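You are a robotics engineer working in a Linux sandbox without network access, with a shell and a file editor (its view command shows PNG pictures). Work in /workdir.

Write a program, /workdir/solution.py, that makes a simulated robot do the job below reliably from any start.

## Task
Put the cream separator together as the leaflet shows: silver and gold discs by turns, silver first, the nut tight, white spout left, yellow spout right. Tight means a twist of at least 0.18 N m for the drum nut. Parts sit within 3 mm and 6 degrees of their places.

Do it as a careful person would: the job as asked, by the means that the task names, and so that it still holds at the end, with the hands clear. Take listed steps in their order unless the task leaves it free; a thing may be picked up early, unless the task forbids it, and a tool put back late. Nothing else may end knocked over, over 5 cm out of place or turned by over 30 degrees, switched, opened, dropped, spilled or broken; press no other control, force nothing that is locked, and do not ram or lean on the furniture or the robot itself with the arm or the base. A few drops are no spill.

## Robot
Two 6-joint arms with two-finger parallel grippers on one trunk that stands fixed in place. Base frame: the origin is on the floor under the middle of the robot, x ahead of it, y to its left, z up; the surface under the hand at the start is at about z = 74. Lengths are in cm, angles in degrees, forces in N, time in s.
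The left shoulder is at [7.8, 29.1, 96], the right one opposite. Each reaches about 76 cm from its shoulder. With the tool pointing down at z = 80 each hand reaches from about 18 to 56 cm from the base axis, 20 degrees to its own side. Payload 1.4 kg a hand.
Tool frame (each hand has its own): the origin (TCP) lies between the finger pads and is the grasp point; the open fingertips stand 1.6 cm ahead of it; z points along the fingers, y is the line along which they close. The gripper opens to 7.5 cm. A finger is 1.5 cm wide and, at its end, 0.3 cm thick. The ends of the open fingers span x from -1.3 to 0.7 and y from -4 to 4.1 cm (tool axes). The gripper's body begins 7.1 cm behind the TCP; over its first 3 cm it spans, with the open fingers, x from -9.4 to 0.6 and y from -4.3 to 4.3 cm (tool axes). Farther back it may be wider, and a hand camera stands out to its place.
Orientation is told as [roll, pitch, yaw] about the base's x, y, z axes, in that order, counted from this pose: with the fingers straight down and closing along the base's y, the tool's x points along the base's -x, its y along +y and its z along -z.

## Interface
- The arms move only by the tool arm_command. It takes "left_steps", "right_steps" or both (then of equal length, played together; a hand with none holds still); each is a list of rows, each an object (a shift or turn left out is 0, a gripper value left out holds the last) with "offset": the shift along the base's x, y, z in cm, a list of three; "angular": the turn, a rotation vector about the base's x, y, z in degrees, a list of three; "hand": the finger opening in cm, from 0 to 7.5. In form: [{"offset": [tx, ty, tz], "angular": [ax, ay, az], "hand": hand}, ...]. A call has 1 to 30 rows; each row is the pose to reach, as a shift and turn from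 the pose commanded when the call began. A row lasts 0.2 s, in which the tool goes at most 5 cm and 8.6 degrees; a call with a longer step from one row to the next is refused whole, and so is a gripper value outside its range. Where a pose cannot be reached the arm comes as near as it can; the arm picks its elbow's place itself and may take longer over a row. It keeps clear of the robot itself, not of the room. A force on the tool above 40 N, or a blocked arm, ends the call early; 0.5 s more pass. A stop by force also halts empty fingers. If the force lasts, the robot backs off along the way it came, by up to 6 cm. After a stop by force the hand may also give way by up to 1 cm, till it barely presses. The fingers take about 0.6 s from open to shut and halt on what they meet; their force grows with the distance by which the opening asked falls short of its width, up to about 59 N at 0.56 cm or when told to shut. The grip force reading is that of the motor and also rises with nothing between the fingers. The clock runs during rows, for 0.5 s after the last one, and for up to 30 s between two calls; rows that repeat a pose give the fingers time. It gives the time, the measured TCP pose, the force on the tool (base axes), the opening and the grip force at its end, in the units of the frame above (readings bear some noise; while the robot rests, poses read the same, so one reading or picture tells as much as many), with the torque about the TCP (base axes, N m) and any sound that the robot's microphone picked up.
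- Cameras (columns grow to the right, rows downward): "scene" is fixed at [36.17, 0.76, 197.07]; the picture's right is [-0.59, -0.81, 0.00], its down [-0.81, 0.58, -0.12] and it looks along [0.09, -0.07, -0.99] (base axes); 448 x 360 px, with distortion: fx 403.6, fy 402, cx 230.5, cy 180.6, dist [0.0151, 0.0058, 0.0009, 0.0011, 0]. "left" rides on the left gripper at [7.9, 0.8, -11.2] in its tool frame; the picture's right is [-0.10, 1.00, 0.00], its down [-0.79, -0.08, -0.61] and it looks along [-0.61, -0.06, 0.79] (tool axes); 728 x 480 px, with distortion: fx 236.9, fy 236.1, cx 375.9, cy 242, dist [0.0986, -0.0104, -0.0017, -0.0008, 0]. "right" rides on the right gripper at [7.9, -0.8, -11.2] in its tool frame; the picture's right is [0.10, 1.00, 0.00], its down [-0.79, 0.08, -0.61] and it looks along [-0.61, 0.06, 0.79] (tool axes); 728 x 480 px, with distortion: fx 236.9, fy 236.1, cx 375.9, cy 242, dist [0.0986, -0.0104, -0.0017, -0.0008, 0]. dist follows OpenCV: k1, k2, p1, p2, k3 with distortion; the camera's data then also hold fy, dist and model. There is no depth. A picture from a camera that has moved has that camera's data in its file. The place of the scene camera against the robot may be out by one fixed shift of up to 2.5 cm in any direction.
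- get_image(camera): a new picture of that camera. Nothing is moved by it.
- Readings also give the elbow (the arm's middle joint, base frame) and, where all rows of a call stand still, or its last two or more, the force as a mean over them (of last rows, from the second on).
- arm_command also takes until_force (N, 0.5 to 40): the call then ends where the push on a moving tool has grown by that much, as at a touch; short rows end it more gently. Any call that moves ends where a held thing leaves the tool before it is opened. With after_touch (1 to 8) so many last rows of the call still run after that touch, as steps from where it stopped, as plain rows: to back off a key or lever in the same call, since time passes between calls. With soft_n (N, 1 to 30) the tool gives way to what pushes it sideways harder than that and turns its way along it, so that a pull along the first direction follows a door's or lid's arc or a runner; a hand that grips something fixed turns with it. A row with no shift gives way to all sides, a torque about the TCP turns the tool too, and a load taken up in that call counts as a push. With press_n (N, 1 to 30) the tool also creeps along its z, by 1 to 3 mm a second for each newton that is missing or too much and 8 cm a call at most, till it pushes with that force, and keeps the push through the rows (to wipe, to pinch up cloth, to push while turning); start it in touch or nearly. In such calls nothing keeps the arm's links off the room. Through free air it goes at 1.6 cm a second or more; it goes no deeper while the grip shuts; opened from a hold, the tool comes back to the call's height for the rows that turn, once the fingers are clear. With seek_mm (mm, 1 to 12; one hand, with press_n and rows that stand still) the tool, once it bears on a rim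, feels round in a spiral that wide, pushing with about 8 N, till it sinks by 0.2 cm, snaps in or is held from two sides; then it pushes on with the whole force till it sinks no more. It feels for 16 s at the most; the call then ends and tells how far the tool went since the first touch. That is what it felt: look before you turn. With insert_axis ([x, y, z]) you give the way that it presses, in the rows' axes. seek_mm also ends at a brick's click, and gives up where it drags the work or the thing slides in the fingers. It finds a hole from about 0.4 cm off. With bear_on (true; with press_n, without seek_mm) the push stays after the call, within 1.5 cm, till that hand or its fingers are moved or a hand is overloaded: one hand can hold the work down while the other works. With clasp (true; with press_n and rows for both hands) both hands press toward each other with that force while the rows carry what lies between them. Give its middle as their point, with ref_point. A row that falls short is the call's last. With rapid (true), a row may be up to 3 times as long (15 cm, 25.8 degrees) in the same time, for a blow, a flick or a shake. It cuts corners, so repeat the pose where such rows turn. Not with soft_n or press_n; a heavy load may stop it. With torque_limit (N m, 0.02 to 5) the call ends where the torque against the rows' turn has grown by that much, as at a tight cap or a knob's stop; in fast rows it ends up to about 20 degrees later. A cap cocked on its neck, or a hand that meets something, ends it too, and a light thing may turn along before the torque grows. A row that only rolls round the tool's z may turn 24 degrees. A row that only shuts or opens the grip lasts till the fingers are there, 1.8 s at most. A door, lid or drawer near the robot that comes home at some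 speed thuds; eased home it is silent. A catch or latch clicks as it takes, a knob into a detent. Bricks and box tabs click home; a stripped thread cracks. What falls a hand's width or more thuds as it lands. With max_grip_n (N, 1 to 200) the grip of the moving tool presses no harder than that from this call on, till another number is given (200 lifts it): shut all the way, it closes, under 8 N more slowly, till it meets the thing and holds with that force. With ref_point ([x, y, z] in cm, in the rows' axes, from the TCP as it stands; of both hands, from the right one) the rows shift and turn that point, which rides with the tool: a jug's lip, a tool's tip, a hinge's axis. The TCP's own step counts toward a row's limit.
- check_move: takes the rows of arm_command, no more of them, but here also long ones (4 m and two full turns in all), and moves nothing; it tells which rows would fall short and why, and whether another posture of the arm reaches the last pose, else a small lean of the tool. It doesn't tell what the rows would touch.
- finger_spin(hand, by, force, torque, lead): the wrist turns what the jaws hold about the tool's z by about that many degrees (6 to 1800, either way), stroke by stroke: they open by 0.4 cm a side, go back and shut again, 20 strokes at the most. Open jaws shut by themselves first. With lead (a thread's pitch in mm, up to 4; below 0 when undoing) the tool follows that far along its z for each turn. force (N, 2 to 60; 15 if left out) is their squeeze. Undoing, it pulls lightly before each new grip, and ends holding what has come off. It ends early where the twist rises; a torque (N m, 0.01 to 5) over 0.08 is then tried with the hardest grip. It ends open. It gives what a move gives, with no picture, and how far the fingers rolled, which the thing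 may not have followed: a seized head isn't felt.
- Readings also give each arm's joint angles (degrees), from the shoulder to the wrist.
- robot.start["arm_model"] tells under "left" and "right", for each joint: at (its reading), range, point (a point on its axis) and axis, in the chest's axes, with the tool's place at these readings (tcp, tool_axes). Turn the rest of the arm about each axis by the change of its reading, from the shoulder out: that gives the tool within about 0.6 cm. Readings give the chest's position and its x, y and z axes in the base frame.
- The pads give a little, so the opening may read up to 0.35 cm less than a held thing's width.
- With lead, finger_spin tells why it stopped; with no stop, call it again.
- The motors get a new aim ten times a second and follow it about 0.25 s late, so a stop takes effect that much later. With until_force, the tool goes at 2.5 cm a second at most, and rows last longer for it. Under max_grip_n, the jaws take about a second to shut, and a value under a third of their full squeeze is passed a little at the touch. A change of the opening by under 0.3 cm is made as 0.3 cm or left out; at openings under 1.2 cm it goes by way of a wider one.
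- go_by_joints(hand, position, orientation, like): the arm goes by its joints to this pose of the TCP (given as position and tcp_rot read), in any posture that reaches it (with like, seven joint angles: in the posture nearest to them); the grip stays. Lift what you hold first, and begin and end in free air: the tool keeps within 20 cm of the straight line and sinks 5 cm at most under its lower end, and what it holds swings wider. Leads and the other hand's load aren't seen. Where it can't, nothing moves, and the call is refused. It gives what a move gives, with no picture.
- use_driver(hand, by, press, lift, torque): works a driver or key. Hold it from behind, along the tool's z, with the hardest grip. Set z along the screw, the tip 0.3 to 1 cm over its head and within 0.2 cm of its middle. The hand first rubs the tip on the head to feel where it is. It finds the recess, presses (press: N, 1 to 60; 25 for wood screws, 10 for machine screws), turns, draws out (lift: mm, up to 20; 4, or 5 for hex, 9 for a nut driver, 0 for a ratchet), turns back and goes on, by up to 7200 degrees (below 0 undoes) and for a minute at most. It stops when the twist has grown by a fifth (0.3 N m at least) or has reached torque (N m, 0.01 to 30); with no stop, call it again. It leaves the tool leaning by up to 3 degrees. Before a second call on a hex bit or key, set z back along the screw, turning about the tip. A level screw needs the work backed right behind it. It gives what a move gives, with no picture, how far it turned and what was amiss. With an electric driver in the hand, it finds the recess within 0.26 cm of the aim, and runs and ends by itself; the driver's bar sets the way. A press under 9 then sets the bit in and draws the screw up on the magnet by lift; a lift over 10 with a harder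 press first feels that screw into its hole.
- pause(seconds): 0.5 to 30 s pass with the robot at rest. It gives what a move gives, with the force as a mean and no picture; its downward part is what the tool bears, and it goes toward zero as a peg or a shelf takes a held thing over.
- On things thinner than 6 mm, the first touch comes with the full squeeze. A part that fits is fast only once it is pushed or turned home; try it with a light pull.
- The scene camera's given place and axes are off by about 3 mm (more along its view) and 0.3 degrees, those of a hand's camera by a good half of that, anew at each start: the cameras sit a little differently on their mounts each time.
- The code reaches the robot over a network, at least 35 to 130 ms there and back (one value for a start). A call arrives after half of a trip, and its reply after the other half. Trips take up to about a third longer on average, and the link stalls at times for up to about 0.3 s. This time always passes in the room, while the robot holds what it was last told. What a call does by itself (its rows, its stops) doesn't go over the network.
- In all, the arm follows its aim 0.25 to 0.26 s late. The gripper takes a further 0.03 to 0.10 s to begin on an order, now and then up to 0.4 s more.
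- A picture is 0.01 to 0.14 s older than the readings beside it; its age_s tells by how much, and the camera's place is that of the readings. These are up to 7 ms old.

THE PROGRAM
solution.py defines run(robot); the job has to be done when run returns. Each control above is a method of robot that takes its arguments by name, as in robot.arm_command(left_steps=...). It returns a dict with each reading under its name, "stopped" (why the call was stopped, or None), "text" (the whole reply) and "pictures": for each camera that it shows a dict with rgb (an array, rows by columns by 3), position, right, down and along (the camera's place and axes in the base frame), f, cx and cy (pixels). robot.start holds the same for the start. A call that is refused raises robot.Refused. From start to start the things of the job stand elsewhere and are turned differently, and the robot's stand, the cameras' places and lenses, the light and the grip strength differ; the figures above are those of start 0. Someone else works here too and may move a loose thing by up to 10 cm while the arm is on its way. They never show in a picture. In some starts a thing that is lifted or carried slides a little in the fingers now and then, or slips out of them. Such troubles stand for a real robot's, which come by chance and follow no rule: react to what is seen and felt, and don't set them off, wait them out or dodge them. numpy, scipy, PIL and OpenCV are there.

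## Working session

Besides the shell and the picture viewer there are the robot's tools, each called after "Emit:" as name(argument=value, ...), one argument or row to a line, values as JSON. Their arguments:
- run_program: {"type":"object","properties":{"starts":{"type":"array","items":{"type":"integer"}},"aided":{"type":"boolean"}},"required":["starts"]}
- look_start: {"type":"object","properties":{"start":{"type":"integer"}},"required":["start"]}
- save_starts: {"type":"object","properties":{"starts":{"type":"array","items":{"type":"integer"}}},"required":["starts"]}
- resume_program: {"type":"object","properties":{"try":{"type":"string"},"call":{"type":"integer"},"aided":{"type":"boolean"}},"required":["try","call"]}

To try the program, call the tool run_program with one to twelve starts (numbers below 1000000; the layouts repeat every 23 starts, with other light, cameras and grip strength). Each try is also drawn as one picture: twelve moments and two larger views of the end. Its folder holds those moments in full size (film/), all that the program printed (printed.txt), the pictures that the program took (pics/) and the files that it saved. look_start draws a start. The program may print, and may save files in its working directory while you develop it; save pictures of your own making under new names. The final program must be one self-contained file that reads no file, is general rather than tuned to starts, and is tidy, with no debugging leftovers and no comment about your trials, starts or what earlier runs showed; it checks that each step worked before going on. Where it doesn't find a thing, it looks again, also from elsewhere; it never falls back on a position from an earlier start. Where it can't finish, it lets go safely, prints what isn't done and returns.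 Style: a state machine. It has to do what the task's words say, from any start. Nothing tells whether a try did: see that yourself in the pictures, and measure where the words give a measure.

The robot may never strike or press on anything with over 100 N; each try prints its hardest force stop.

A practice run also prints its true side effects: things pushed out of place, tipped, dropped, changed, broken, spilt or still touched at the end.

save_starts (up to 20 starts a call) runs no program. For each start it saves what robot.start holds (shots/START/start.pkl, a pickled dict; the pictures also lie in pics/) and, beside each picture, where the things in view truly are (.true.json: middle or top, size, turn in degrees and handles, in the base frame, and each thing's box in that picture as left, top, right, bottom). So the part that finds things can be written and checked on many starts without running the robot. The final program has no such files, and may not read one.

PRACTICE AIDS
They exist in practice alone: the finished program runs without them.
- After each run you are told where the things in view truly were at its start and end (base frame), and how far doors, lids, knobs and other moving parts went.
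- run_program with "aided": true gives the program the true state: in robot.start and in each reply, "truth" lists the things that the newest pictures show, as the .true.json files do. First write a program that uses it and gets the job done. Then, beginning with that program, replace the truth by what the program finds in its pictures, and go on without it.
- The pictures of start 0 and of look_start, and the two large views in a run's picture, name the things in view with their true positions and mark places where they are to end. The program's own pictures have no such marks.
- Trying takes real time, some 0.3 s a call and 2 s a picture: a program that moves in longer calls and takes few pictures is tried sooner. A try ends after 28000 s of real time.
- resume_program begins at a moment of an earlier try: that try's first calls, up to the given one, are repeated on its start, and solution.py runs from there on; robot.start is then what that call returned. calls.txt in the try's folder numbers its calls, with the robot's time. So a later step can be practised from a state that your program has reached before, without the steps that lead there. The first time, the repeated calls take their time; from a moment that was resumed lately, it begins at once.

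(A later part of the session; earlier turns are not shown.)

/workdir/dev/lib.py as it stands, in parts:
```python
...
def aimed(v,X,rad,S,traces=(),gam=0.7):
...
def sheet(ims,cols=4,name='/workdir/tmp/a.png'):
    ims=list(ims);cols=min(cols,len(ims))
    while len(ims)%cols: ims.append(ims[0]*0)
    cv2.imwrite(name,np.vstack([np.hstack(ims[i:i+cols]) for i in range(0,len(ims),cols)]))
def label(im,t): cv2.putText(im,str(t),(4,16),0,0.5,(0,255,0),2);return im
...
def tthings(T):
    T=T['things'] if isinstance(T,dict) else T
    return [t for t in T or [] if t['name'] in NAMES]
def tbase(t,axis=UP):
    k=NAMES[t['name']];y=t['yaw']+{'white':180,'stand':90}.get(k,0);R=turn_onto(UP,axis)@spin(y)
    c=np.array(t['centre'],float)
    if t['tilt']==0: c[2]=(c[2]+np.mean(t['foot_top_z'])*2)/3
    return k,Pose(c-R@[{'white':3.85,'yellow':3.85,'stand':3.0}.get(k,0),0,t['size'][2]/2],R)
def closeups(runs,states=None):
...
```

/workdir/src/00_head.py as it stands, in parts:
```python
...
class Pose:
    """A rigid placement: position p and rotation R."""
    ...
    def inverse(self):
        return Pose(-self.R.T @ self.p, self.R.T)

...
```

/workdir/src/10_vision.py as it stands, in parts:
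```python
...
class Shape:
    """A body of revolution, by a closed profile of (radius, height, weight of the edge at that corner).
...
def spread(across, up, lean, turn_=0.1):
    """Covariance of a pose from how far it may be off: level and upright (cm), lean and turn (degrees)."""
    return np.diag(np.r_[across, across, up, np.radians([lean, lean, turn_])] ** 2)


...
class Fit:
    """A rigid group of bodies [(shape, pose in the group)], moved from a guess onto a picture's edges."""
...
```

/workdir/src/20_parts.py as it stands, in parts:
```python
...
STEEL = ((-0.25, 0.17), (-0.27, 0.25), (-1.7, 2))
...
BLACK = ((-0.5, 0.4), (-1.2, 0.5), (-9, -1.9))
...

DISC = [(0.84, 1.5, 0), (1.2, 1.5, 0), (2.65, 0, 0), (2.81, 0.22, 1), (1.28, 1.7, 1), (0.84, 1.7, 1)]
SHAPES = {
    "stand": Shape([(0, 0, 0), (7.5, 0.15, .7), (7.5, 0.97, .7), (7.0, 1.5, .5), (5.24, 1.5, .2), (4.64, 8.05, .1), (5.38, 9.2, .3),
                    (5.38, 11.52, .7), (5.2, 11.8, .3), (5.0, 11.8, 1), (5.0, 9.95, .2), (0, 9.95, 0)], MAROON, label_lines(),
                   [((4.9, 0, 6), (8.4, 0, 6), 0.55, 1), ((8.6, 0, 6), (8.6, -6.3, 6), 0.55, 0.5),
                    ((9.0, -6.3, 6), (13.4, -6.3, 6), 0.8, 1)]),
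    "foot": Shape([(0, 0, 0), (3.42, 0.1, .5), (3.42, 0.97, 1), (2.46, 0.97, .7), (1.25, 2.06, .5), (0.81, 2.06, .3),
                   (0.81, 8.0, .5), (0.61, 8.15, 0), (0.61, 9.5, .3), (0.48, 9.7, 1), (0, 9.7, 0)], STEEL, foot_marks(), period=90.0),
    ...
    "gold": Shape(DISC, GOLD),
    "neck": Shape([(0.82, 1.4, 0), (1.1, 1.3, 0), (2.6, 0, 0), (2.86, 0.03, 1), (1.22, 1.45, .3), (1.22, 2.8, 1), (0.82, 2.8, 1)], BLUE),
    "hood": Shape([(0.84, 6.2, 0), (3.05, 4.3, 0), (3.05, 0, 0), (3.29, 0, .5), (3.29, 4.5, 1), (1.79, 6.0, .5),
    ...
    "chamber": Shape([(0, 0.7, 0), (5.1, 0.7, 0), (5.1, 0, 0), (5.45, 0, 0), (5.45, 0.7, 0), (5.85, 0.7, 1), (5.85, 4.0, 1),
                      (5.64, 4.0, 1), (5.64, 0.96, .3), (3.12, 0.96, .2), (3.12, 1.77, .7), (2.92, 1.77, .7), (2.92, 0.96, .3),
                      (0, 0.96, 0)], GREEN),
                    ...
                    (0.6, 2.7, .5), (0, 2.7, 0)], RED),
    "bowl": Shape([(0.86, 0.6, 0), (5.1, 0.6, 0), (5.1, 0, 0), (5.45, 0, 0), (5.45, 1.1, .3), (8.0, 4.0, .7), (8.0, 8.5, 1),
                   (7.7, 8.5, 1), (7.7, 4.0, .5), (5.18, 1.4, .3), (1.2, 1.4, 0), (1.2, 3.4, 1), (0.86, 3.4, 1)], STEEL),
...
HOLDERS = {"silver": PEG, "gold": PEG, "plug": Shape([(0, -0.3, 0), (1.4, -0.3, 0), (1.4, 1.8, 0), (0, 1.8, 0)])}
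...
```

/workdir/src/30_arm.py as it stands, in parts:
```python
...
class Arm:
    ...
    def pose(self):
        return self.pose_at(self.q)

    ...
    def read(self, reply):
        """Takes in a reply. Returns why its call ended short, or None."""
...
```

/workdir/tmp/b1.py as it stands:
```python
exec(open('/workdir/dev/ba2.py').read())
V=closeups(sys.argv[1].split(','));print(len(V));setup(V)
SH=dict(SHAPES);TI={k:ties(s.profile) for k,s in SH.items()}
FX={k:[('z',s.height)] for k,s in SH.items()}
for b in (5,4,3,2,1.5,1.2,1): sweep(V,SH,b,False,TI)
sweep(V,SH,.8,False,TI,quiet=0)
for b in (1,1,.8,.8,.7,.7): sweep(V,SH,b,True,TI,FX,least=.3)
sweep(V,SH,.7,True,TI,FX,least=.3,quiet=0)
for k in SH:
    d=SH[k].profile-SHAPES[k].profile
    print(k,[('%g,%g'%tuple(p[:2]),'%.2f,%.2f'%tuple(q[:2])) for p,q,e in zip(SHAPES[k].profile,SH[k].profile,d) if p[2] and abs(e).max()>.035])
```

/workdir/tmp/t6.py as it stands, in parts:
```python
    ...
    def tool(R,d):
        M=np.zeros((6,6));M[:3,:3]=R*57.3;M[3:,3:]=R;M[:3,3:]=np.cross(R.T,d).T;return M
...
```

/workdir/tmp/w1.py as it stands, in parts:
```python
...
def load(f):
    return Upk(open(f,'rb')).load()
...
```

View /workdir/tmp/a.png

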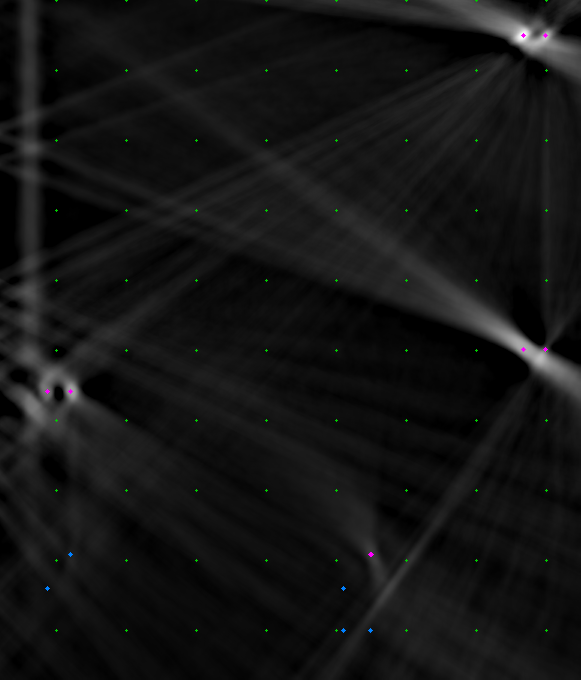

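```bash
cd /workdir; export OMP_NUM_THREADS=1 OPENBLAS_NUM_THREADS=1; cat > tmp/q4.py <<'E'
exec(open('/workdir/dev/lib.py').read())
for r in sys.argv[1].split(','):
  for f in sorted(glob.glob(f'/workdir/runs/{r}*/data.pkl')):
    d=pickle.load(open(f,'rb'));print(f)
    for i,p in enumerate(d['pics']):
        if p.get('n',0)<13 or p['state'] not in('line_up','lower','check'): continue
        T={};
        for t in tthings(p['truth']):
            k,P=tbase(t);T[k]=(P,t)
        if 'stand' not in T: continue
        A=T['stand'][0];s='%d %-7s st %s %.1f'%(i,p['state'],A.p[:2],A.yaw)
        for k in('white','yellow','chamber','float'):
            if k in T and np.linalg.norm((T[k][0].p-A.p)[:2])<3: P=A.inverse()*T[k][0];s+=' | %s %s'%(k[0],P.p)+(' %.1f t%.1f'%(P.yaw,T[k][1]['tilt']) if k[0] in'wy' else '')
        print(s)
E
python3 tmp/q4.py 033_start0,033_start1 | cut -c1-190;  grep -E "lined|lowered|placed" runs/033_start0/log.txt | awk '$1>690 && $1<826'
```

```text
/workdir/runs/033_start0/data.pkl
110 check   st [36.9  -9.85] -1.0
114 line_up st [36.9  -9.85] -1.0
115 check   st [36.9  -9.85] -1.0
143 line_up st [36.9  -9.85] -1.0 | w [-0.33  0.1  20.7 ] 95.0 t1.0
144 line_up st [36.9  -9.85] -1.0 | w [-0.1  0.  20.7] 94.0 t1.0
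145 lower   st [36.9  -9.85] -1.0 | w [-0.2  -0.1  12.67] 94.0 t0.0
146 lower   st [36.9  -9.85] -1.0 | w [-0.1   0.   11.03] 94.0 t0.0
147 check   st [36.9  -9.85] -1.0 | w [ 0.  0. 11.] 94.0 t0.0
151 line_up st [36.9  -9.85] -1.0 | w [ 0.  0. 11.] 94.0 t0.0 | y [-0.47 -0.01 20.6 ] -88.0 t1.0
152 line_up st [36.9  -9.85] -1.0 | w [ 0.  0. 11.] 94.0 t0.0 | y [-0.   0.1 20.6] -89.0 t0.0
153 lower   st [36.9  -9.85] -1.0 | w [ 0.  0. 11.] 94.0 t0.0 | y [ 0.1  -0.   17.53] -89.0 t0.0
154 lower   st [36.9  -9.85] -1.0 | w [ 0.  0. 11.] 94.0 t0.0 | y [ 0.1  -0.1  15.93] -89.0 t0.0
155 check   st [36.9  -9.85] -1.0 | w [ 0.  0. 11.] 94.0 t0.0 | y [ 0.1 -0.  15.9] -89.0 t0.0
159 line_up st [36.9  -9.85] -1.0 | w [ 0.  0. 11.] 94.0 t0.0 | y [ 0.1 -0.  15.9] -89.0 t0.0 | c [-0.2   0.04 21.4 ]
160 lower   st [36.9  -9.85] -1.0 | w [ 0.  0. 11.] 94.0 t0.0 | y [ 0.1  0.1 15.9] -89.0 t0.0 | c [ 0.2   0.15 19.9 ]
161 check   st [36.9  -9.85] -1.0 | w [ 0.  0. 11.] 94.0 t0.0 | y [ 0.1  0.1 15.9] -89.0 t0.0 | c [ 0.2   0.15 19.8 ]
165 line_up st [36.9  -9.85] -1.0 | w [ 0.  0. 11.] 94.0 t0.0 | y [ 0.1  0.1 15.9] -89.0 t0.0 | c [ 0.2   0.15 19.8 ] | f [-0.1   0.05 24.65]
166 line_up st [36.9  -9.85] -1.0 | w [ 0.  0. 11.] 94.0 t0.0 | y [ 0.1  0.1 15.9] -89.0 t0.0 | c [ 0.2   0.15 19.8 ] | f [-0.    0.25 24.65]
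167 lower   st [36.9  -9.85] -1.0 | w [ 0.  0. 11.] 94.0 t0.0 | y [ 0.1  0.1 15.9] -89.0 t0.0 | c [ 0.2   0.15 19.8 ] | f [ 0.1   0.25 22.35]
168 lower   st [36.9  -9.85] -1.0 | w [ 0.  0. 11.] 94.0 t0.0 | y [ 0.1  0.1 15.9] -89.0 t0.0 | c [ 0.2   0.15 19.8 ] | f [-0.    0.15 20.78]
169 check   st [36.9  -9.85] -1.0 | w [ 0.  0. 11.] 94.0 t0.0 | y [ 0.1  0.1 15.9] -89.0 t0.0 | c [ 0.2   0.15 19.8 ] | f [ 0.1   0.15 20.78]
173 line_up st [36.9  -9.85] -1.0 | w [ 0.  0. 11.] 94.0 t0.0 | y [ 0.1  0.1 15.9] -89.0 t0.0 | c [ 0.2   0.15 19.8 ] | f [ 0.1   0.15 20.78]
174 lower   st [36.9  -9.85] -1.0 | w [ 0.  0. 11.] 94.0 t0.0 | y [ 0.1  0.1 15.9] -89.0 t0.0 | c [ 0.2   0.15 19.8 ] | f [ 0.1   0.15 20.78]
175 check   st [36.9  -9.85] -1.0 | w [ 0.  0. 11.] 94.0 t0.0 | y [ 0.1  0.1 15.9] -89.0 t0.0 | c [ 0.2   0.15 19.8 ] | f [-0.    0.15 20.78]
179 line_up st [36.9  -9.85] -1.0 | w [ 0.  0. 11.] 94.0 t0.0 | y [ 0.1  0.1 15.9] -89.0 t0.0 | c [ 0.2   0.15 19.8 ] | f [-0.    0.15 20.78]
180 line_up st [36.9  -9.85] -1.0 | w [ 0.  0. 11.] 94.0 t0.0 | y [ 0.1  0.1 15.9] -89.0 t0.0 | c [ 0.2   0.15 19.8 ] | f [-0.    0.15 20.78]
181 lower   st [36.9  -9.85] -1.0 | w [ 0.  0. 11.] 94.0 t0.0 | y [ 0.1  0.1 15.9] -89.0 t0.0 | c [ 0.2   0.15 19.8 ] | f [-0.    0.15 20.78]
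182 line_up st [36.9  -9.85] -1.0 | w [ 0.  0. 11.] 94.0 t0.0 | y [ 0.1  0.1 15.9] -89.0 t0.0 | c [ 0.2   0.15 19.8 ] | f [-0.    0.15 20.78]
183 line_up st [36.9  -9.85] -1.0 | w [ 0.  0. 11.] 94.0 t0.0 | y [ 0.1  0.1 15.9] -89.0 t0.0 | c [ 0.2   0.15 19.8 ] | f [-0.    0.15 20.78]
184 line_up st [36.9  -9.85] -1.0 | w [ 0.  0. 11.] 94.0 t0.0 | y [ 0.1  0.1 15.9] -89.0 t0.0 | c [ 0.2   0.15 19.8 ] | f [-0.    0.15 20.78]
185 lower   st [36.9  -9.85] -1.0 | w [ 0.  0. 11.] 94.0 t0.0 | y [ 0.1  0.1 15.9] -89.0 t0.0 | c [ 0.2   0.15 19.8 ] | f [ 0.1   0.15 20.78]
186 check   st [36.9  -9.85] -1.0 | w [ 0.  0. 11.] 94.0 t0.0 | y [ 0.1  0.1 15.9] -89.0 t0.0 | c [ 0.2   0.15 19.8 ] | f [ 0.1   0.15 20.78]
187 check   st [36.9  -9.85] -1.0 | w [ 0.  0. 11.] 94.0 t0.0 | y [ 0.1  0.1 15.9] -89.0 t0.0 | c [ 0.2   0.15 19.8 ] | f [ 0.1   0.15 20.78]
188 check   st [36.9  -9.85] -1.0 | w [ 0.  0. 11.] 94.0 t0.0 | y [ 0.1  0.1 15.9] -89.0 t0.0 | c [ 0.2   0.15 19.8 ] | f [ 0.1   0.15 20.78]
/workdir/runs/033_start1/data.pkl
102 check   st [37.4  -2.15] 1.0
106 line_up st [37.4  -2.15] 1.0
107 check   st [37.4  -2.15] 1.0
135 line_up st [37.4  -2.15] 1.0 | w [-0.33  0.11 20.8 ] 87.0 t2.0
136 lower   st [37.4  -2.15] 1.0 | w [-0.17  0.01 12.67] 88.0 t0.0
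137 lower   st [37.4  -2.15] 1.0 | w [-0.07  0.   11.03] 88.0 t0.0
138 check   st [37.4  -2.15] 1.0 | w [-0.07  0.   11.  ] 88.0 t0.0
142 line_up st [37.4  -2.15] 1.0 | w [-0.07  0.   11.  ] 88.0 t0.0 | y [-0.3  -0.09 20.6 ] -91.0 t1.0
143 lower   st [37.4  -2.15] 1.0 | w [-0.07  0.   11.  ] 88.0 t0.0 | y [-0.2  -0.09 17.2 ] -91.0 t1.0
144 lower   st [37.4  -2.15] 1.0 | w [-0.07 -0.1  11.1 ] 88.0 t1.0 | y [-0.11 -0.3  15.9 ] -91.0 t1.0
145 check   st [37.4  -2.15] 1.0 | w [-0.07 -0.1  11.  ] 88.0 t0.0 | y [-0.1 -0.2 15.9] -91.0 t0.0
149 line_up st [37.4  -2.15] 1.0 | w [-0.07 -0.1  11.  ] 88.0 t0.0 | y [-0.1 -0.2 15.9] -91.0 t0.0 | c [-0.4  -0.24 21.1 ]
150 line_up st [37.4  -2.15] 1.0 | w [-0.07 -0.1  11.  ] 88.0 t0.0 | y [-0.1 -0.2 15.9] -91.0 t0.0 | c [-0.1  -0.05 21.3 ]
151 lower   st [37.4  -2.15] 1.0 | w [ 0.13  0.1  11.  ] 88.0 t0.0 | y [ 0.2  0.1 15.9] -91.0 t0.0 | c [ 0.3   0.15 20.  ]
152 check   st [37.4  -2.15] 1.0 | w [ 0.13  0.1  11.  ] 88.0 t0.0 | y [ 0.2  0.1 15.9] -91.0 t0.0 | c [ 0.3   0.15 19.8 ]
156 line_up st [37.4  -2.15] 1.0 | w [ 0.13  0.1  11.  ] 88.0 t0.0 | y [ 0.2  0.1 15.9] -91.0 t0.0 | c [ 0.3   0.15 19.8 ] | f [-0.1  -0.05 24.85]
157 line_up st [37.4  -2.15] 1.0 | w [ 0.13  0.1  11.  ] 88.0 t0.0 | y [ 0.2  0.1 15.9] -91.0 t0.0 | c [ 0.3   0.15 19.8 ] | f [ 0.2   0.05 24.62]
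158 lower   st [37.4  -2.15] 1.0 | w [ 0.13  0.1  11.  ] 88.0 t0.0 | y [ 0.2  0.1 15.9] -91.0 t0.0 | c [ 0.3   0.15 19.8 ] | f [ 0.2   0.15 22.15]
159 lower   st [37.4  -2.15] 1.0 | w [ 0.13  0.1  11.  ] 88.0 t0.0 | y [ 0.2  0.1 15.9] -91.0 t0.0 | c [ 0.3   0.15 19.8 ] | f [ 0.3   0.15 20.78]
160 check   st [37.4  -2.15] 1.0 | w [ 0.13  0.1  11.  ] 88.0 t0.0 | y [ 0.2  0.1 15.9] -91.0 t0.0 | c [ 0.3   0.15 19.8 ] | f [ 0.3   0.15 20.78]
179 line_up st [37.4  -2.15] 1.0 | w [ 0.13  0.1  11.  ] 88.0 t0.0 | y [ 0.2  0.1 15.9] -91.0 t0.0 | c [ 0.3   0.15 19.8 ] | f [ 0.3   0.15 20.78]
180 lower   st [37.4  -2.15] 1.0 | w [ 0.13  0.1  11.  ] 88.0 t0.0 | y [ 0.2  0.1 15.9] -91.0 t0.0 | c [ 0.2   0.15 19.8 ] | f [ 0.3   0.05 20.78]
181 check   st [37.4  -2.15] 1.0 | w [ 0.13  0.1  11.  ] 88.0 t0.0 | y [ 0.2  0.1 15.9] -91.0 t0.0 | c [ 0.2   0.05 19.8 ] | f [ 0.3   0.05 20.78]
185 line_up st [37.4  -2.15] 1.0 | w [ 0.13  0.1  11.  ] 88.0 t0.0 | y [ 0.2  0.1 15.9] -91.0 t0.0 | c [ 0.2   0.05 19.8 ] | f [ 0.3   0.05 20.78]
186 lower   st [37.4  -2.15] 1.0 | w [ 0.13  0.1  11.  ] 88.0 t0.0 | y [ 0.2  0.1 15.9] -91.0 t0.0 | c [ 0.2   0.15 19.8 ] | f [ 0.3   0.05 20.78]
187 line_up st [37.4  -2.15] 1.0 | w [ 0.13  0.1  11.  ] 88.0 t0.0 | y [ 0.2  0.1 15.9] -91.0 t0.0 | c [ 0.2   0.15 19.8 ] | f [ 0.3   0.05 20.78]
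188 line_up st [37.4  -2.15] 1.0 | w [ 0.13  0.1  11.  ] 88.0 t0.0 | y [ 0.2  0.1 15.9] -91.0 t0.0 | c [ 0.2   0.15 19.8 ] | f [ 0.3   0.05 20.78]
189 lower   st [37.4  -2.15] 1.0 | w [ 0.13  0.1  11.  ] 88.0 t0.0 | y [ 0.2  0.1 15.9] -91.0 t0.0 | c [ 0.3   0.15 19.8 ] | f [ 0.3   0.05 20.78]
190 check   st [37.4  -2.15] 1.0 | w [ 0.13  0.1  11.  ] 88.0 t0.0 | y [ 0.2  0.1 15.9] -91.0 t0.0 | c [ 0.3   0.15 19.8 ] | f [ 0.3   0.05 20.78]
692   lined [-0.32  0.11  0.2 ] lean 0.48
694   lined [0.01 0.03 0.18] lean 0.23
703   lined [-0.15 -0.11  0.09] lean 0.23
710 lowered white felt -0.12 seen [-0.07 -0.02 -0.08] proud -0.07
714 placed white [ 0.05  0.03 -0.06] lean 0.3 off -0.2 m 0.70 w 363
726   lined [-0.46 -0.03  0.06] lean 0.53
729   lined [-0.05  0.05  0.11] lean 0.10
734   lined [ 0.02 -0.03  0.14] lean 0.17
741 lowered yellow felt -0.05 seen [ 0.01 -0.08  0.05] proud 0.10
745 placed yellow [ 0.02 -0.06  0.02] lean 0.4 off 0.6 m 0.74 w 399
758   lined [-0.22  0.13  0.02] lean 0.41
765 lowered chamber felt -0.07 seen [0.05 0.08 0.07] proud 0.18
769 placed chamber [ 0.07  0.07 -0.09] lean 0.4 off 0.0 m 0.78 w 326
781   lined [-0.3  -0.16  0.16] lean 1.08
784   lined [-0.17  0.01  0.1 ] lean 0.29
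788   lined [-0.16  0.01  0.08] lean 0.21
795 lowered float felt -0.05 seen [-0.13 -0.    0.06] proud 0.09
799 placed float [-0.1  -0.01  0.06] lean 0.3 off 0.0 m 0.78 w 87
812   lined [-0.13 -0.26  0.12] lean 1.12
821 lowered bowl felt 0.02 seen [ 0.03 -0.04 -0.01] proud 0.02
825 placed bowl [ 0.21  0.1  -0.13] lean 0.3 off 0.0 m 0.79 w 414
```

```bash
cd /workdir; export OMP_NUM_THREADS=1 OPENBLAS_NUM_THREADS=1; cat > tmp/q5.py <<'E'
exec(open('/workdir/dev/lib.py').read())
V=closeups(['033_start0','033_start1']);ims=[]
for v in V:
    p=v.p
    if v.name not in sys.argv[2].split(','): continue
    held=p['held'] and Pose(*p['tool'])*Pose(*p['held'][1:]);k=sys.argv[1]
    P=held if held and p['held'][0]==k else [Pose(a,R) for kk,a,R in p['things'] if kk==k][0]
    T=[tbase(t) for t in tthings(p['truth'])];G=[q for kk,q in T if kk==k][0]
    f=Fit(v,[(SHAPES[k],Pose())],P,spread(.3,.3,2,2),[],True)
    print(v.name,p['state'],'believed %.1f fit %.1f true %.0f'%(P.yaw,f.pose.yaw,G.yaw),np.degrees(np.sqrt(f.doubt[5,5])))
    ims.append(label(aimed(v,f.pose((9.5,0,2)),5.5,440,[t.points for t in f.traces]),v.name[3:]))
sheet(ims,4)
E
python3 tmp/q5.py white 0330:140,0330:141,0330:144,0330:147,0331:132,0331:133,0331:135,0331:138
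```

```text
0330:140 pick believed 90.0 fit 89.9 true 90 0.18570499060027262
0330:141 pick believed 89.9 fit 89.9 true 90 0.16806467175888898
0330:144 line_up believed 89.4 fit 89.3 true 93 0.188783823665011
0330:147 check believed 89.3 fit 89.2 true 93 0.20240794961080488
0331:132 pick believed -81.0 fit -79.4 true -81 0.35617895972761704
0331:133 pick believed -79.9 fit -80.1 true -81 0.4832255909157074
0331:135 line_up believed 88.8 fit 88.8 true 88 1.9991396366320888
0331:138 check believed 89.3 fit 89.3 true 89 1.999732104707314
```

View /workdir/tmp/a.png

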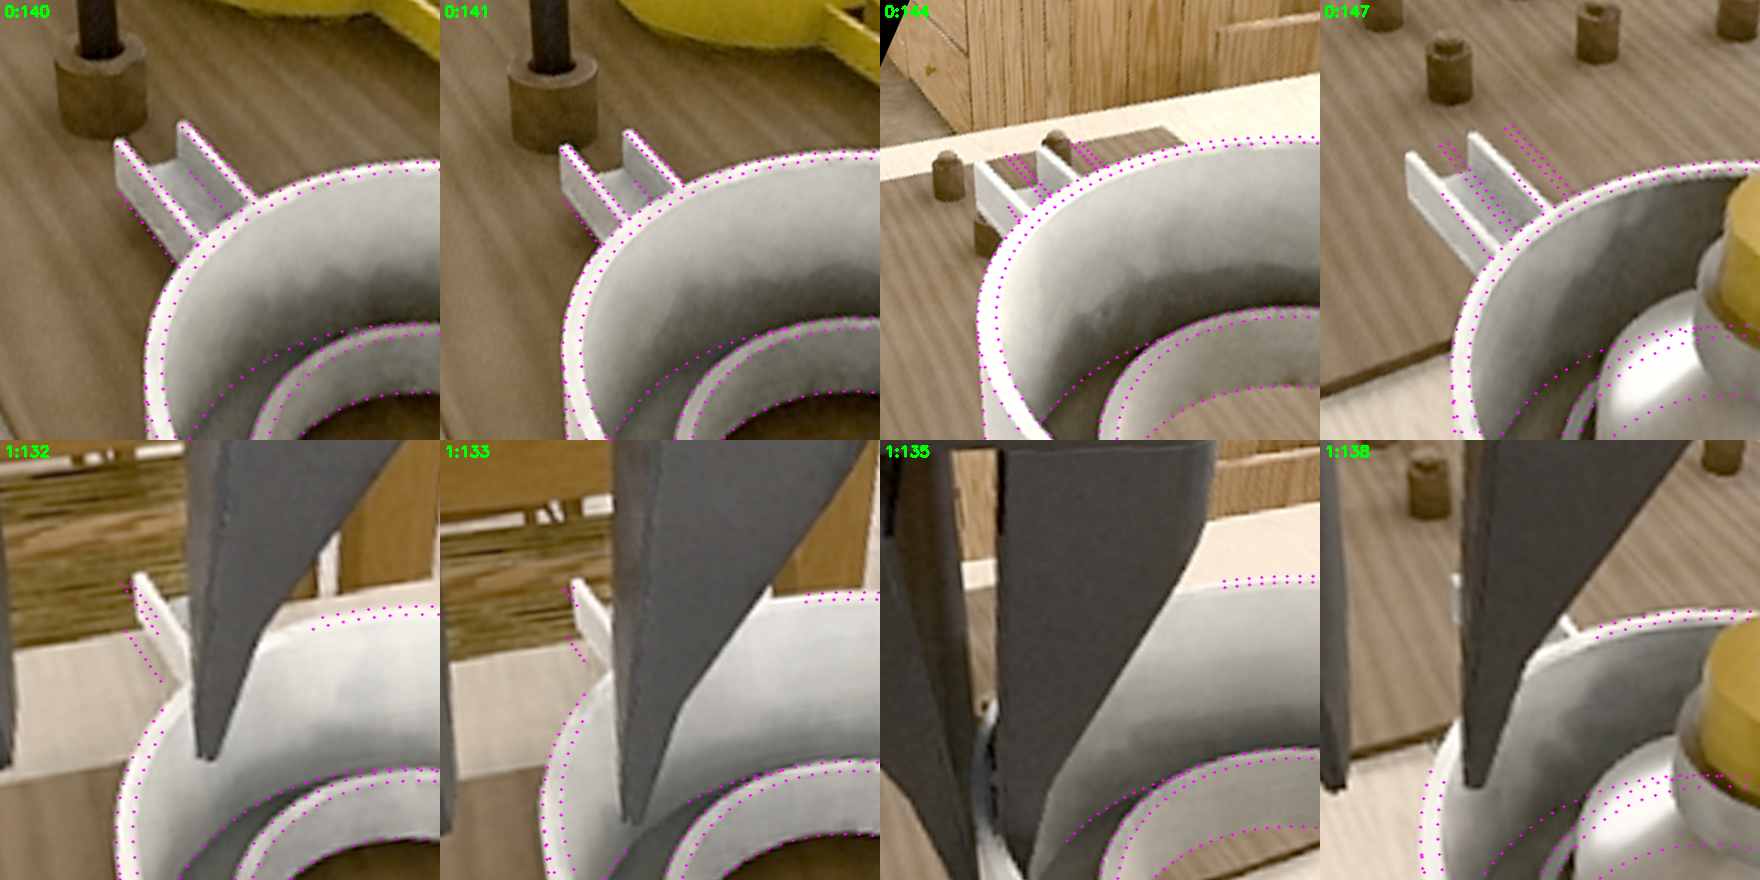

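```bash
cd /workdir; for s in 0 2; do grep -B16 -A3 "MISSED silver" runs/033_start$s/log.txt | grep -v STATE | cut -c1-130; echo; done; grep -n "in hand" runs/033_start0/log.txt | awk '$1 ~ /:68[0-9]$/' ; cat runs/033_start0/printed.txt | cut -c1-150 | head -30
```

```text
393 pick silver left [62.7  14.77 75.92] tilt 30.00 
396   seen silver [0.05 0.14 0.09] m 0.72 lean 0.8
398   seen silver [-0.02  0.07 -0.16] m 0.71 lean 1.3
399   at grip [-0.06 -0.08  0.05] None
400   width 5.49
403   in hand [ 0.43  0.07 -0.44] [-0.07 -0.62  0.05] m 0.58 w 91 o 5.49
405   in hand [ 0.04 -0.   -0.05] [-0.04  0.02  0.03] m 0.48 w 92 o 5.49
405   stack [-0.14 -0.16 -0.01] lean 0.6 m 0.68 w 303 [0.03 0.05 0.03]
405   lined [ 0.05 -0.03 -0.05] lean 0.74
407   low 19.30 [-0.11  0.12 19.25] [ 0.6 -1.5 -0.8]
408   low 18.10 [-0.09  0.21 18.31] [ 0.8 -1.1 -0.5]
409   low 16.90 [-0.1   0.14 16.92] [-0.8  2.7  8.4]
409 MISSED silver 0
412   in hand [-0.52 -0.04  0.6 ] [-0.05 -0.34  0.03] m 0.60 w 89 o 5.49
412   stack [-0.02 -0.04  0.04] lean 0.6 m 0.68 w 304 [0.03 0.04 0.03]

344   width 5.54
347   in hand [ 0.32 -0.04  0.12] [-0.11  0.1   0.06] m 0.71 w 91 o 5.54
350   in hand [ 0.39  0.03 -0.44] [ 0.02 -1.04 -0.  ] m 0.61 w 97 o 5.54
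350   stack [-0.2  -0.2   0.23] lean 0.8 m 0.73 w 323 [0.03 0.04 0.03]
350   lined [-0.35  0.52 -0.17] lean 1.18
352   in hand [ 0.02 -0.   -0.02] [ 0.16  0.17 -0.08] m 0.65 w 97 o 5.54
352   stack [-0.09 -0.17  0.23] lean 0.9 m 0.74 w 322 [0.03 0.04 0.03]
352   lined [-0.13  0.05 -0.1 ] lean 0.36
354   low 19.30 [-0.04  0.02 19.28] [-0.3 -0.9  0.1]
355   low 18.10 [-0.05  0.11 18.06] [-0.8  0.2  0. ]
356   low 16.90 [-0.05  0.22 16.85] [0.2 0.2 0.5]
357   low 15.70 [-0.21  0.11 16.04] [-2.6  2.4 11.1]
357 MISSED silver 0
360   in hand [-0.53  0.24 -0.1 ] [ 0.58  1.6  -0.34] m 0.43 w 87 o 5.46
360   stack [-0.16 -0.2   0.27] lean 0.8 m 0.74 w 326 [0.03 0.04 0.03]

562:689   in hand [ 0.35  0.06 -0.26] [-0.79  0.09  0.04] m 0.70 w 430 o 0.34
stand at [37.02 -9.74 74.23] -0.71 goal [37. -9.] strokes 4
carry: no clear way for the left arm
refound silver [62.7  14.77 75.92] [ 0.02 -0.    1.  ] from [62.76 14.72 75.75]
MISSED silver 0
tight 18 strokes, free 0.05, twist 0.41, h 18.20
MISSED plug 0
placed plug [-0.01 -0.01  0.29] lean 0.3 off 0.0 m 0.17 w 88
placed plug [ 0.04 -0.01  0.27] lean 0.8 off 0.0 m 0.24 w 88
check: the plug doesn't show on the stack
search: no clear way for the right arm
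pick: the plug isn't where it was
search: no clear way for the right arm
search: no clear way for the right arm
pick: the plug isn't where it was
search: no clear way for the right arm
search: the plug wasn't found
Not done: plug
calls 983 pics 232 cpu 105
```

```bash
cd /workdir; export OMP_NUM_THREADS=1 OPENBLAS_NUM_THREADS=1; cat > tmp/q6.py <<'E'
exec(open('/workdir/dev/lib.py').read())
V=closeups(['033']);ims=[];E={}
for j,v in enumerate(V):
    p=v.p
    if not p['held'] or p['held'][0] not in('silver','gold'): continue
    k=p['held'][0];tool=Pose(*p['tool']);P=tool*Pose(*p['held'][1:])
    f=Fit(v,[(SHAPES[k],Pose())],P,spread(.3,.3,4,2),[])
    h=tool.inverse()*f.pose
    print(v.name,k,p['state'],'prev',p['held'][1],'fit',h.p,'%.2f'%f.match)
    if v.name in sys.argv[1].split(','): ims.append(label(aimed(v,f.pose((0,0,.8)),3.6,440,[t.points for t in f.traces]),v.name[3:]));ims.append(aimed(v,f.pose((0,0,.8)),3.6,440))
if ims: sheet(ims,4)
E
python3 tmp/q6.py x | grep silver | cut -c1-120
```

```text
0330:43 silver pick prev [-0.13  0.    1.19] fit [-0.    0.03  1.2 ] 0.82
0330:44 silver line_up prev [-0.    0.03  1.2 ] fit [0.13 0.04 1.24] 0.73
0330:45 silver line_up prev [0.13 0.04 1.24] fit [0.12 0.04 1.25] 0.74
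0330:55 silver pick prev [-0.07  0.    1.26] fit [0.26 0.03 1.32] 0.82
0330:56 silver line_up prev [0.26 0.03 1.32] fit [0.32 0.05 1.23] 0.71
0330:65 silver pick prev [-0.03  0.    1.39] fit [-0.09  0.02  1.42] 0.76
0330:66 silver line_up prev [-0.09  0.03  1.42] fit [-0.06  0.04  1.37] 0.71
0330:75 silver pick prev [-0.01 -0.    1.27] fit [-0.1  -0.11  1.28] 0.42
0330:76 silver line_up prev [-0.47  0.03  1.09] fit [-0.03  0.07  0.59] 0.65
0330:77 silver line_up prev [0.02 0.08 0.55] fit [0.04 0.07 0.52] 0.65
0330:86 silver pick prev [ 0.06 -0.    1.24] fit [-0.09  0.04  1.28] 0.70
0330:92 silver pick prev [0.01 0.   1.28] fit [0.37 0.07 0.92] 0.58
0330:93 silver line_up prev [0.43 0.07 0.84] fit [0.47 0.07 0.79] 0.48
0330:94 silver line_up prev [0.47 0.07 0.79] fit [0.51 0.07 0.75] 0.50
0330:95 silver line_up prev [-0.04  0.04  1.39] fit [-0.05  0.04  1.4 ] 0.59
0331:43 silver pick prev [-0.09 -0.    1.21] fit [-0.13 -0.01  1.18] 0.87
0331:44 silver line_up prev [-0.13 -0.01  1.18] fit [-0.12  0.    1.17] 0.76
0331:45 silver line_up prev [-0.12  0.    1.17] fit [-0.13 -0.01  1.18] 0.75
0331:55 silver pick prev [-0.21  0.    1.29] fit [-0.12 -0.01  1.24] 0.87
0331:56 silver line_up prev [-0.12 -0.01  1.24] fit [-0.07  0.    1.24] 0.75
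0331:65 silver pick prev [-0.1   0.    1.24] fit [-0.13 -0.01  1.18] 0.86
0331:66 silver line_up prev [-0.13 -0.01  1.18] fit [-0.12  0.01  1.16] 0.73
0331:75 silver pick prev [-0.06  0.    1.15] fit [-0.22 -0.02  1.02] 0.61
0331:76 silver line_up prev [-0.22 -0.02  1.02] fit [-0.11 -0.05  0.9 ] 0.59
0331:85 silver pick prev [-0.12  0.    1.19] fit [-0.36 -0.04  1.23] 0.46
0331:86 silver line_up prev [-0.41 -0.01  0.86] fit [-0.05  0.03  0.49] 0.68
0331:87 silver line_up prev [0.   0.03 0.43] fit [0.06 0.04 0.37] 0.70
0332:43 silver pick prev [-0.14  0.    1.19] fit [-0.08 -0.03  1.24] 0.85
0332:44 silver line_up prev [-0.08 -0.03  1.24] fit [-0.04 -0.02  1.21] 0.73
0332:45 silver line_up prev [-0.04 -0.02  1.21] fit [-0.04 -0.02  1.21] 0.74
0332:55 silver pick prev [-0.09  0.    1.2 ] fit [ 0.06 -0.04  1.31] 0.80
0332:56 silver line_up prev [ 0.06 -0.04  1.31] fit [ 0.14 -0.02  1.22] 0.74
0332:66 silver pick prev [-0.1   0.    1.17] fit [-0.02 -0.04  1.14] 0.76
0332:67 silver line_up prev [-0.02 -0.04  1.14] fit [ 0.01 -0.02  1.1 ] 0.71
0332:68 silver line_up prev [ 0.01 -0.02  1.1 ] fit [-0.01 -0.02  1.12] 0.70
0332:77 silver pick prev [-0.32  0.    1.28] fit [-0.45  0.17  1.58] 0.30
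0332:78 silver line_up prev [-0.   -0.04  1.4 ] fit [ 0.03 -0.02  1.38] 0.65
0332:79 silver line_up prev [ 0.39 -0.    0.96] fit [ 0.4  -0.01  0.94] 0.65
0332:80 silver line_up prev [ 0.4  -0.01  0.94] fit [ 0.23 -0.16  1.06] 0.35
0332:89 silver pick prev [ 0.05 -0.    1.24] fit [ 0.16 -0.12  1.03] 0.47
0332:90 silver line_up prev [-0.52 -0.03  1.16] fit [-0.59 -0.03  1.23] 0.66
```

```bash
cd /workdir; export OMP_NUM_THREADS=1 OPENBLAS_NUM_THREADS=1; python3 tmp/q6.py 0330:92,0330:93,0330:75,0330:76,0331:85,0331:86 | grep gold | cut -c1-120 | head -24
```

```text
0330:49 gold pick prev [-0.24  0.    1.22] fit [-0.12  0.01  1.62] 0.45
0330:50 gold line_up prev [0.19 0.02 1.27] fit [0.59 0.08 0.8 ] 0.57
0330:51 gold line_up prev [0.59 0.08 0.8 ] fit [0.53 0.1  0.87] 0.58
0330:60 gold pick prev [-0.03 -0.    1.24] fit [0.27 0.06 1.24] 0.80
0330:61 gold line_up prev [0.3  0.07 1.2 ] fit [0.4  0.08 1.09] 0.52
0330:70 gold pick prev [-0.12  0.    1.26] fit [0.28 0.05 0.95] 0.73
0330:71 gold line_up prev [0.31 0.05 0.92] fit [0.35 0.08 0.86] 0.61
0330:81 gold pick prev [-0.13  0.    1.24] fit [ 0.02 -0.    1.19] 0.72
0330:82 gold line_up prev [ 0.07 -0.    1.14] fit [0.35 0.06 0.8 ] 0.55
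0331:49 gold pick prev [-0.12  0.    1.13] fit [ 0.14 -0.01  1.16] 0.81
0331:50 gold line_up prev [0.45 0.02 0.8 ] fit [0.51 0.04 0.73] 0.65
0331:51 gold line_up prev [0.15 0.01 1.13] fit [0.15 0.01 1.14] 0.75
0331:60 gold pick prev [-0.19  0.    1.17] fit [-0.04 -0.02  1.21] 0.87
0331:61 gold line_up prev [-0.04 -0.02  1.21] fit [0.17 0.03 0.98] 0.63
0331:70 gold pick prev [-0.05 -0.    1.3 ] fit [ 0.2  -0.01  1.28] 0.88
0331:71 gold line_up prev [ 0.22 -0.01  1.26] fit [0.41 0.03 1.04] 0.65
0331:80 gold pick prev [-0.1   0.    1.18] fit [ 0.05 -0.02  1.22] 0.84
0331:81 gold line_up prev [ 0.05 -0.02  1.22] fit [0.21 0.03 1.03] 0.67
0332:49 gold pick prev [-0.03  0.    1.21] fit [ 0.29 -0.01  0.87] 0.74
0332:50 gold line_up prev [ 0.33 -0.    0.83] fit [ 0.23 -0.01  0.95] 0.63
0332:51 gold line_up prev [ 0.23 -0.01  0.95] fit [ 0.21 -0.    0.97] 0.64
0332:60 gold pick prev [-0.17 -0.    1.12] fit [-0.16 -0.01  1.09] 0.82
0332:61 gold line_up prev [-0.13 -0.    1.05] fit [ 0.09 -0.    0.8 ] 0.69
0332:62 gold line_up prev [0.15 0.01 0.74] fit [ 0.13 -0.    0.75] 0.69
```

View /workdir/tmp/a.png

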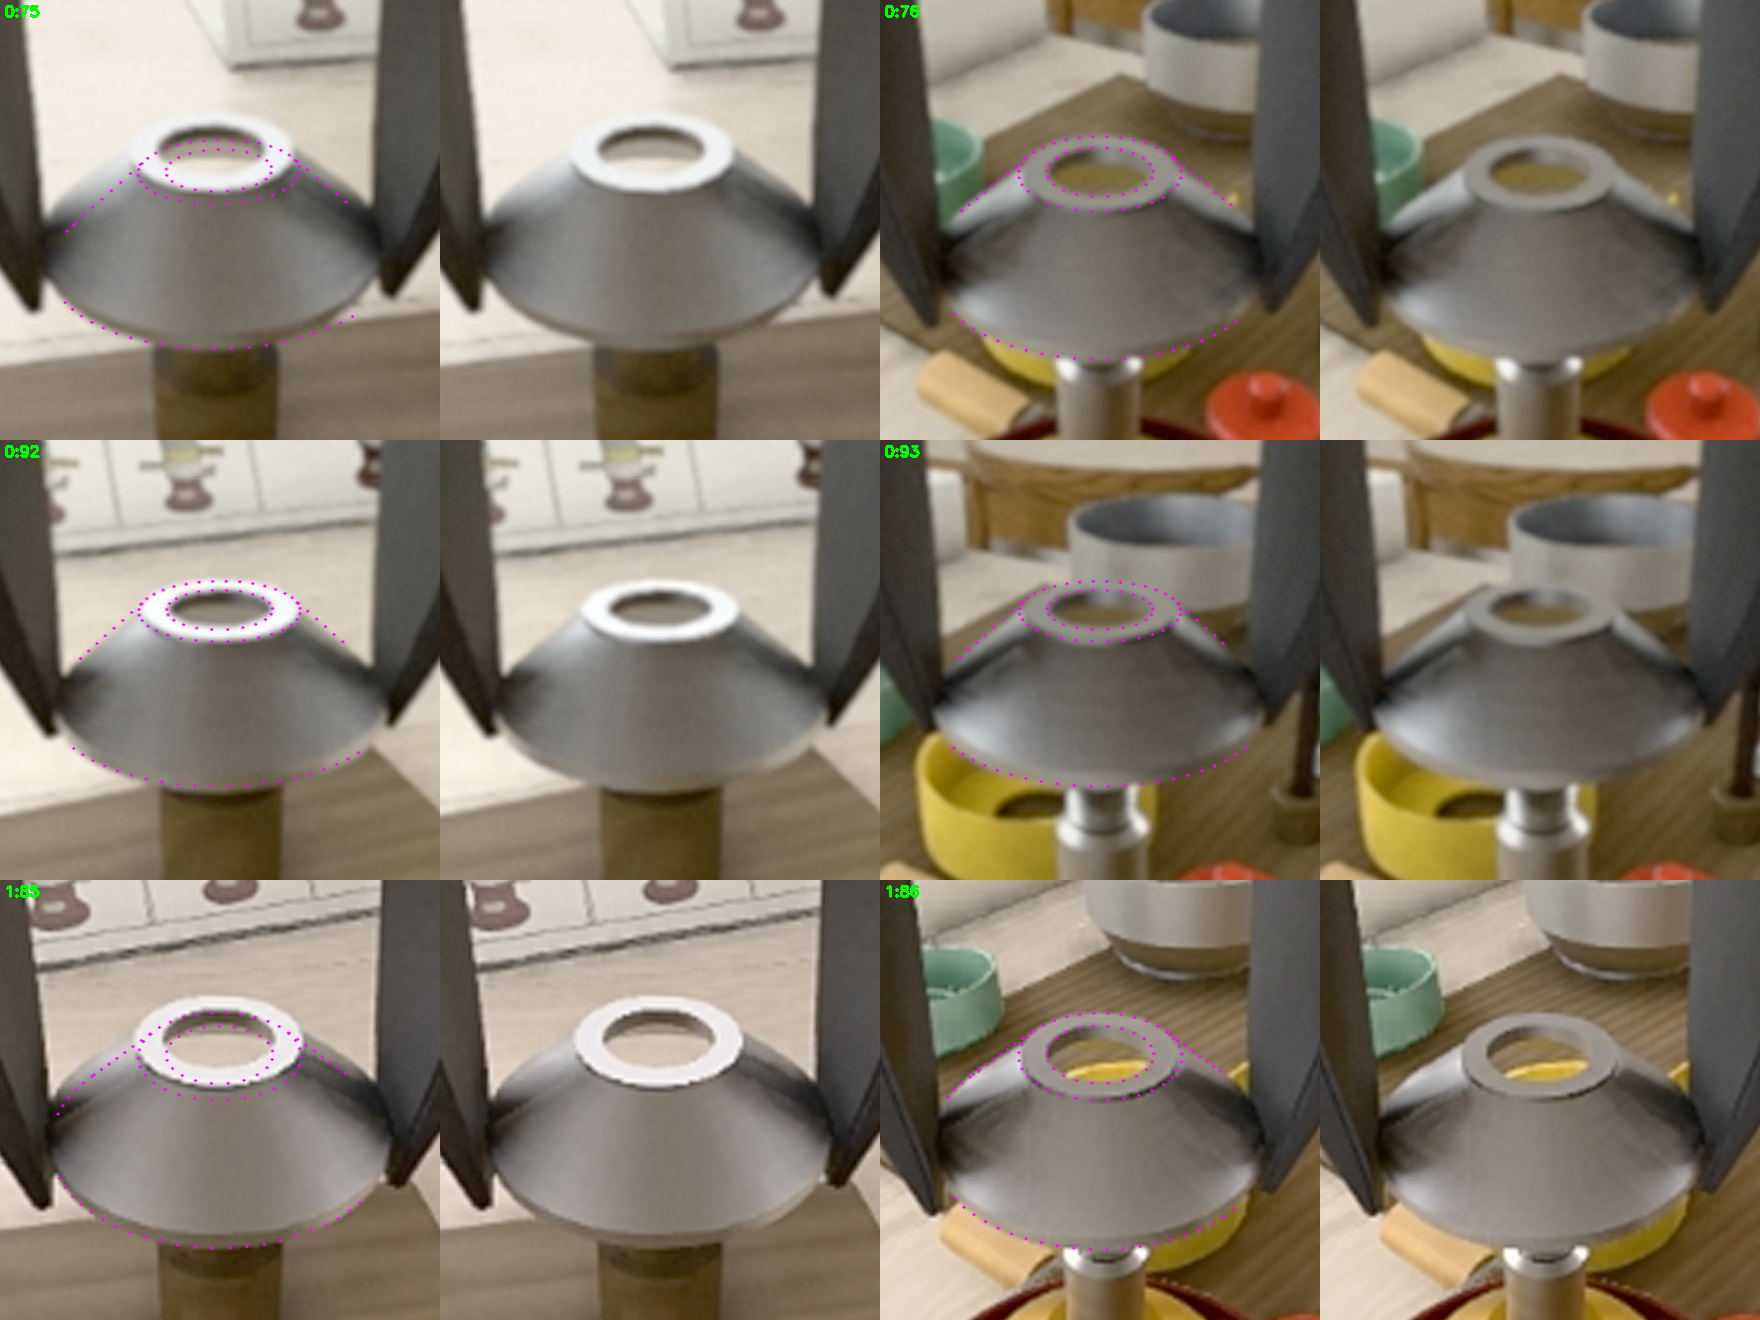

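```bash
cd /workdir; export OMP_NUM_THREADS=1 OPENBLAS_NUM_THREADS=1; cp -r src old/src5; python3 - <<'E'
import re
s=open('src/20_parts.py').read()
s=s.replace("(2.65, 0, 0), (2.81, 0.22, 1)","(2.65, 0, .8), (2.81, 0.22, .8)")
a=s.index('    "bowl": Shape(');b=s.index('}\nCOUNTS')
s=s[:a]+'''    "bowl": Shape([(0, 0.7, 0), (5.1, 0.7, 0), (5.1, 0, 0), (5.45, 0, 0), (5.45, 0.7, 0), (5.8, 0.7, .3), (7.99, 4.0, .7),
                   (7.99, 8.5, 1), (7.69, 8.5, 1), (7.69, 4.0, .5), (5.53, 1.0, .3), (1.2, 1.0, 0), (1.2, 3.41, 1), (0.87, 3.41, 1),
                   (0.87, 1.0, 0), (0, 1.0, 0)], STEEL),
    "plug": Shape([(0, 0, 0), (0.58, 0.02, 3), (0.58, 8.97, 0), (1.19, 8.97, 1), (1.19, 10.6, .3), (1.0, 10.8, 1), (0, 10.8, 0)], BLACK),
'''+s[b:]
open('src/20_parts.py','w').write(s)
E
time python3 tmp/b1.py 033
```

```text
481
blur 0.8 {'stand': '0.73/232', 'yellow': '0.72/53', 'foot': '0.74/182', 'gold': '0.74/324', 'silver': '0.71/321', 'hood': '0.72/131', 'neck': '0.79/44', 'float': '0.61/25', 'white': '0.66/53', 'chamber': '0.47/44'}
blur 0.7 {'stand': '0.74/232', 'yellow': '0.75/53', 'foot': '0.76/183', 'gold': '0.78/323', 'silver': '0.77/321', 'hood': '0.73/131', 'neck': '0.84/44', 'float': '0.61/25', 'white': '0.70/52', 'chamber': '0.47/43'}
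stand [('7.5,0.15', '7.49,0.21'), ('7,1.5', '7.00,1.54'), ('5.24,1.5', '5.21,1.54'), ('4.64,8.05', '4.62,8.18'), ('5.38,9.2', '5.37,9.26'), ('5,9.95', '4.97,9.99')]
foot [('3.42,0.1', '3.40,0.15'), ('1.25,2.06', '1.29,2.17'), ('0.81,2.06', '0.80,2.17')]
silver [('2.65,0', '2.63,0.10')]
gold [('2.65,0', '2.68,0.06')]
neck [('1.22,1.45', '1.26,1.53'), ('1.22,2.8', '1.26,2.80')]
hood []
nut []
white []
yellow []
chamber [('5.64,4', '5.57,4.00'), ('5.64,0.96', '5.57,1.01'), ('3.12,0.96', '3.10,1.01'), ('2.92,0.96', '2.91,1.01')]
float []
bowl []
plug []
real	0m52.831s
user	0m50.913s
sys	0m1.900s
```

```bash
cd /workdir; export OMP_NUM_THREADS=1 OPENBLAS_NUM_THREADS=1; python3 - <<'E'
s=open('src/20_parts.py').read()
s=s.replace("(2.65, 0, .8), (2.81, 0.22, .8)","(2.66, 0.06, .8), (2.81, 0.22, .8)")
s=s.replace("(1.22, 1.45, .3), (1.22, 2.8, 1)","(1.25, 1.5, .3), (1.25, 2.8, 1)").replace("(1.25, 2.06, .5), (0.81, 2.06, .3)","(1.28, 2.13, .5), (0.81, 2.13, .3)")
s=s.replace("(5.64, 4.0, 1), (5.64, 0.96, .3)","(5.6, 4.0, 1), (5.6, 0.96, .3)")
open('src/20_parts.py','w').write(s)
E
cat >> dev/lib.py <<'E'
def load_ck(run,n):
    class U(pickle.Unpickler):
        def persistent_load(s,i): return None if i=='robot' else globals()[i[2:]] if i[0]=='c' else (SHAPES if i[0]=='s' else HOLDERS)[i[2:]]
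    return U(open(glob.glob(f'/workdir/runs/{run}*/ck_{n}.pkl')[0],'rb')).load()
def note(*a,level=0): print(*['%.2f'%x if isinstance(x,float) else x for x in a])
E
awk '$1>=365 && $1<=392' runs/033_start0/log.txt | cut -c1-150;  awk '$1>=865' runs/033_start0/log.txt | cut -c1-150 | tail -28
```

```text
365   low 16.90 [-0.02  0.14 16.92] [ 1.7 -2.6  1.9]
366   low 15.70 [-0.14  0.16 16.  ] [0.6 0.3 0.7]
367   low 15.30 [-0.19  0.13 15.66] [0.3 0.1 1.1]
368   low 15.05 [-0.14  0.14 15.1 ] [ 1.8 -0.5  0.6]
368 STATE let_go 9 pic 83
371 STATE check 10 pic 83
372   stack [-0.17 -0.18  0.12] lean 0.5 m 0.70 w 357 [0.02 0.02 0.03]
372 placed gold [ 0.08 -0.05  0.02] lean 0.4 off 0.0 m 0.74 w 77
372 STATE choose 10 pic 84
372 STATE pick 10 pic 84
372 pick silver left [62.59 14.88 76.02] tilt 25.00 
375   seen silver [-0.11 -0.13 -0.13] m 0.76 lean 0.6
377   seen silver [ 0.06 -0.02 -0.03] m 0.72 lean 0.9
378   at grip [ 0.06 -0.06  0.06] None
379   width 5.52
382   in hand [-0.16  0.04  0.05] [-0.27 -1.04  0.12] m 0.70 w 93 o 5.52
382 STATE carry 10 pic 87
382 STATE recover 10 pic 87
382 STATE put_aside 10 pic 87
382 STATE set_down 10 pic 87
383 STATE recover 10 pic 87
386 STATE choose 10 pic 87
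386 STATE search 10 pic 87
867 placed plug [ 0.04 -0.01  0.27] lean 0.8 off 0.0 m 0.24 w 88
867 STATE recover 19 pic 189
869 STATE choose 19 pic 189
869 STATE search 19 pic 189
904 STATE recover 19 pic 205
906 STATE choose 19 pic 205
906 STATE pick 19 pic 205
906 pick plug right [ 22.71 -16.18  74.72] tilt 35.00 
909 STATE recover 19 pic 206
912 STATE choose 19 pic 206
912 STATE search 19 pic 206
912 STATE recover 19 pic 206
915 STATE choose 19 pic 206
915 STATE search 19 pic 206
943 STATE recover 19 pic 219
945 STATE choose 19 pic 219
945 STATE pick 19 pic 219
945 pick plug right [ 23.21 -16.96  75.24] tilt 35.00 
948 STATE recover 19 pic 220
951 STATE choose 19 pic 220
951 STATE search 19 pic 220
951 STATE recover 19 pic 220
954 STATE choose 19 pic 220
954 STATE search 19 pic 220
980 STATE recover 19 pic 232
982 STATE choose 19 pic 232
982 STATE finish 19 pic 232
983 STATE report 19 pic 232
```

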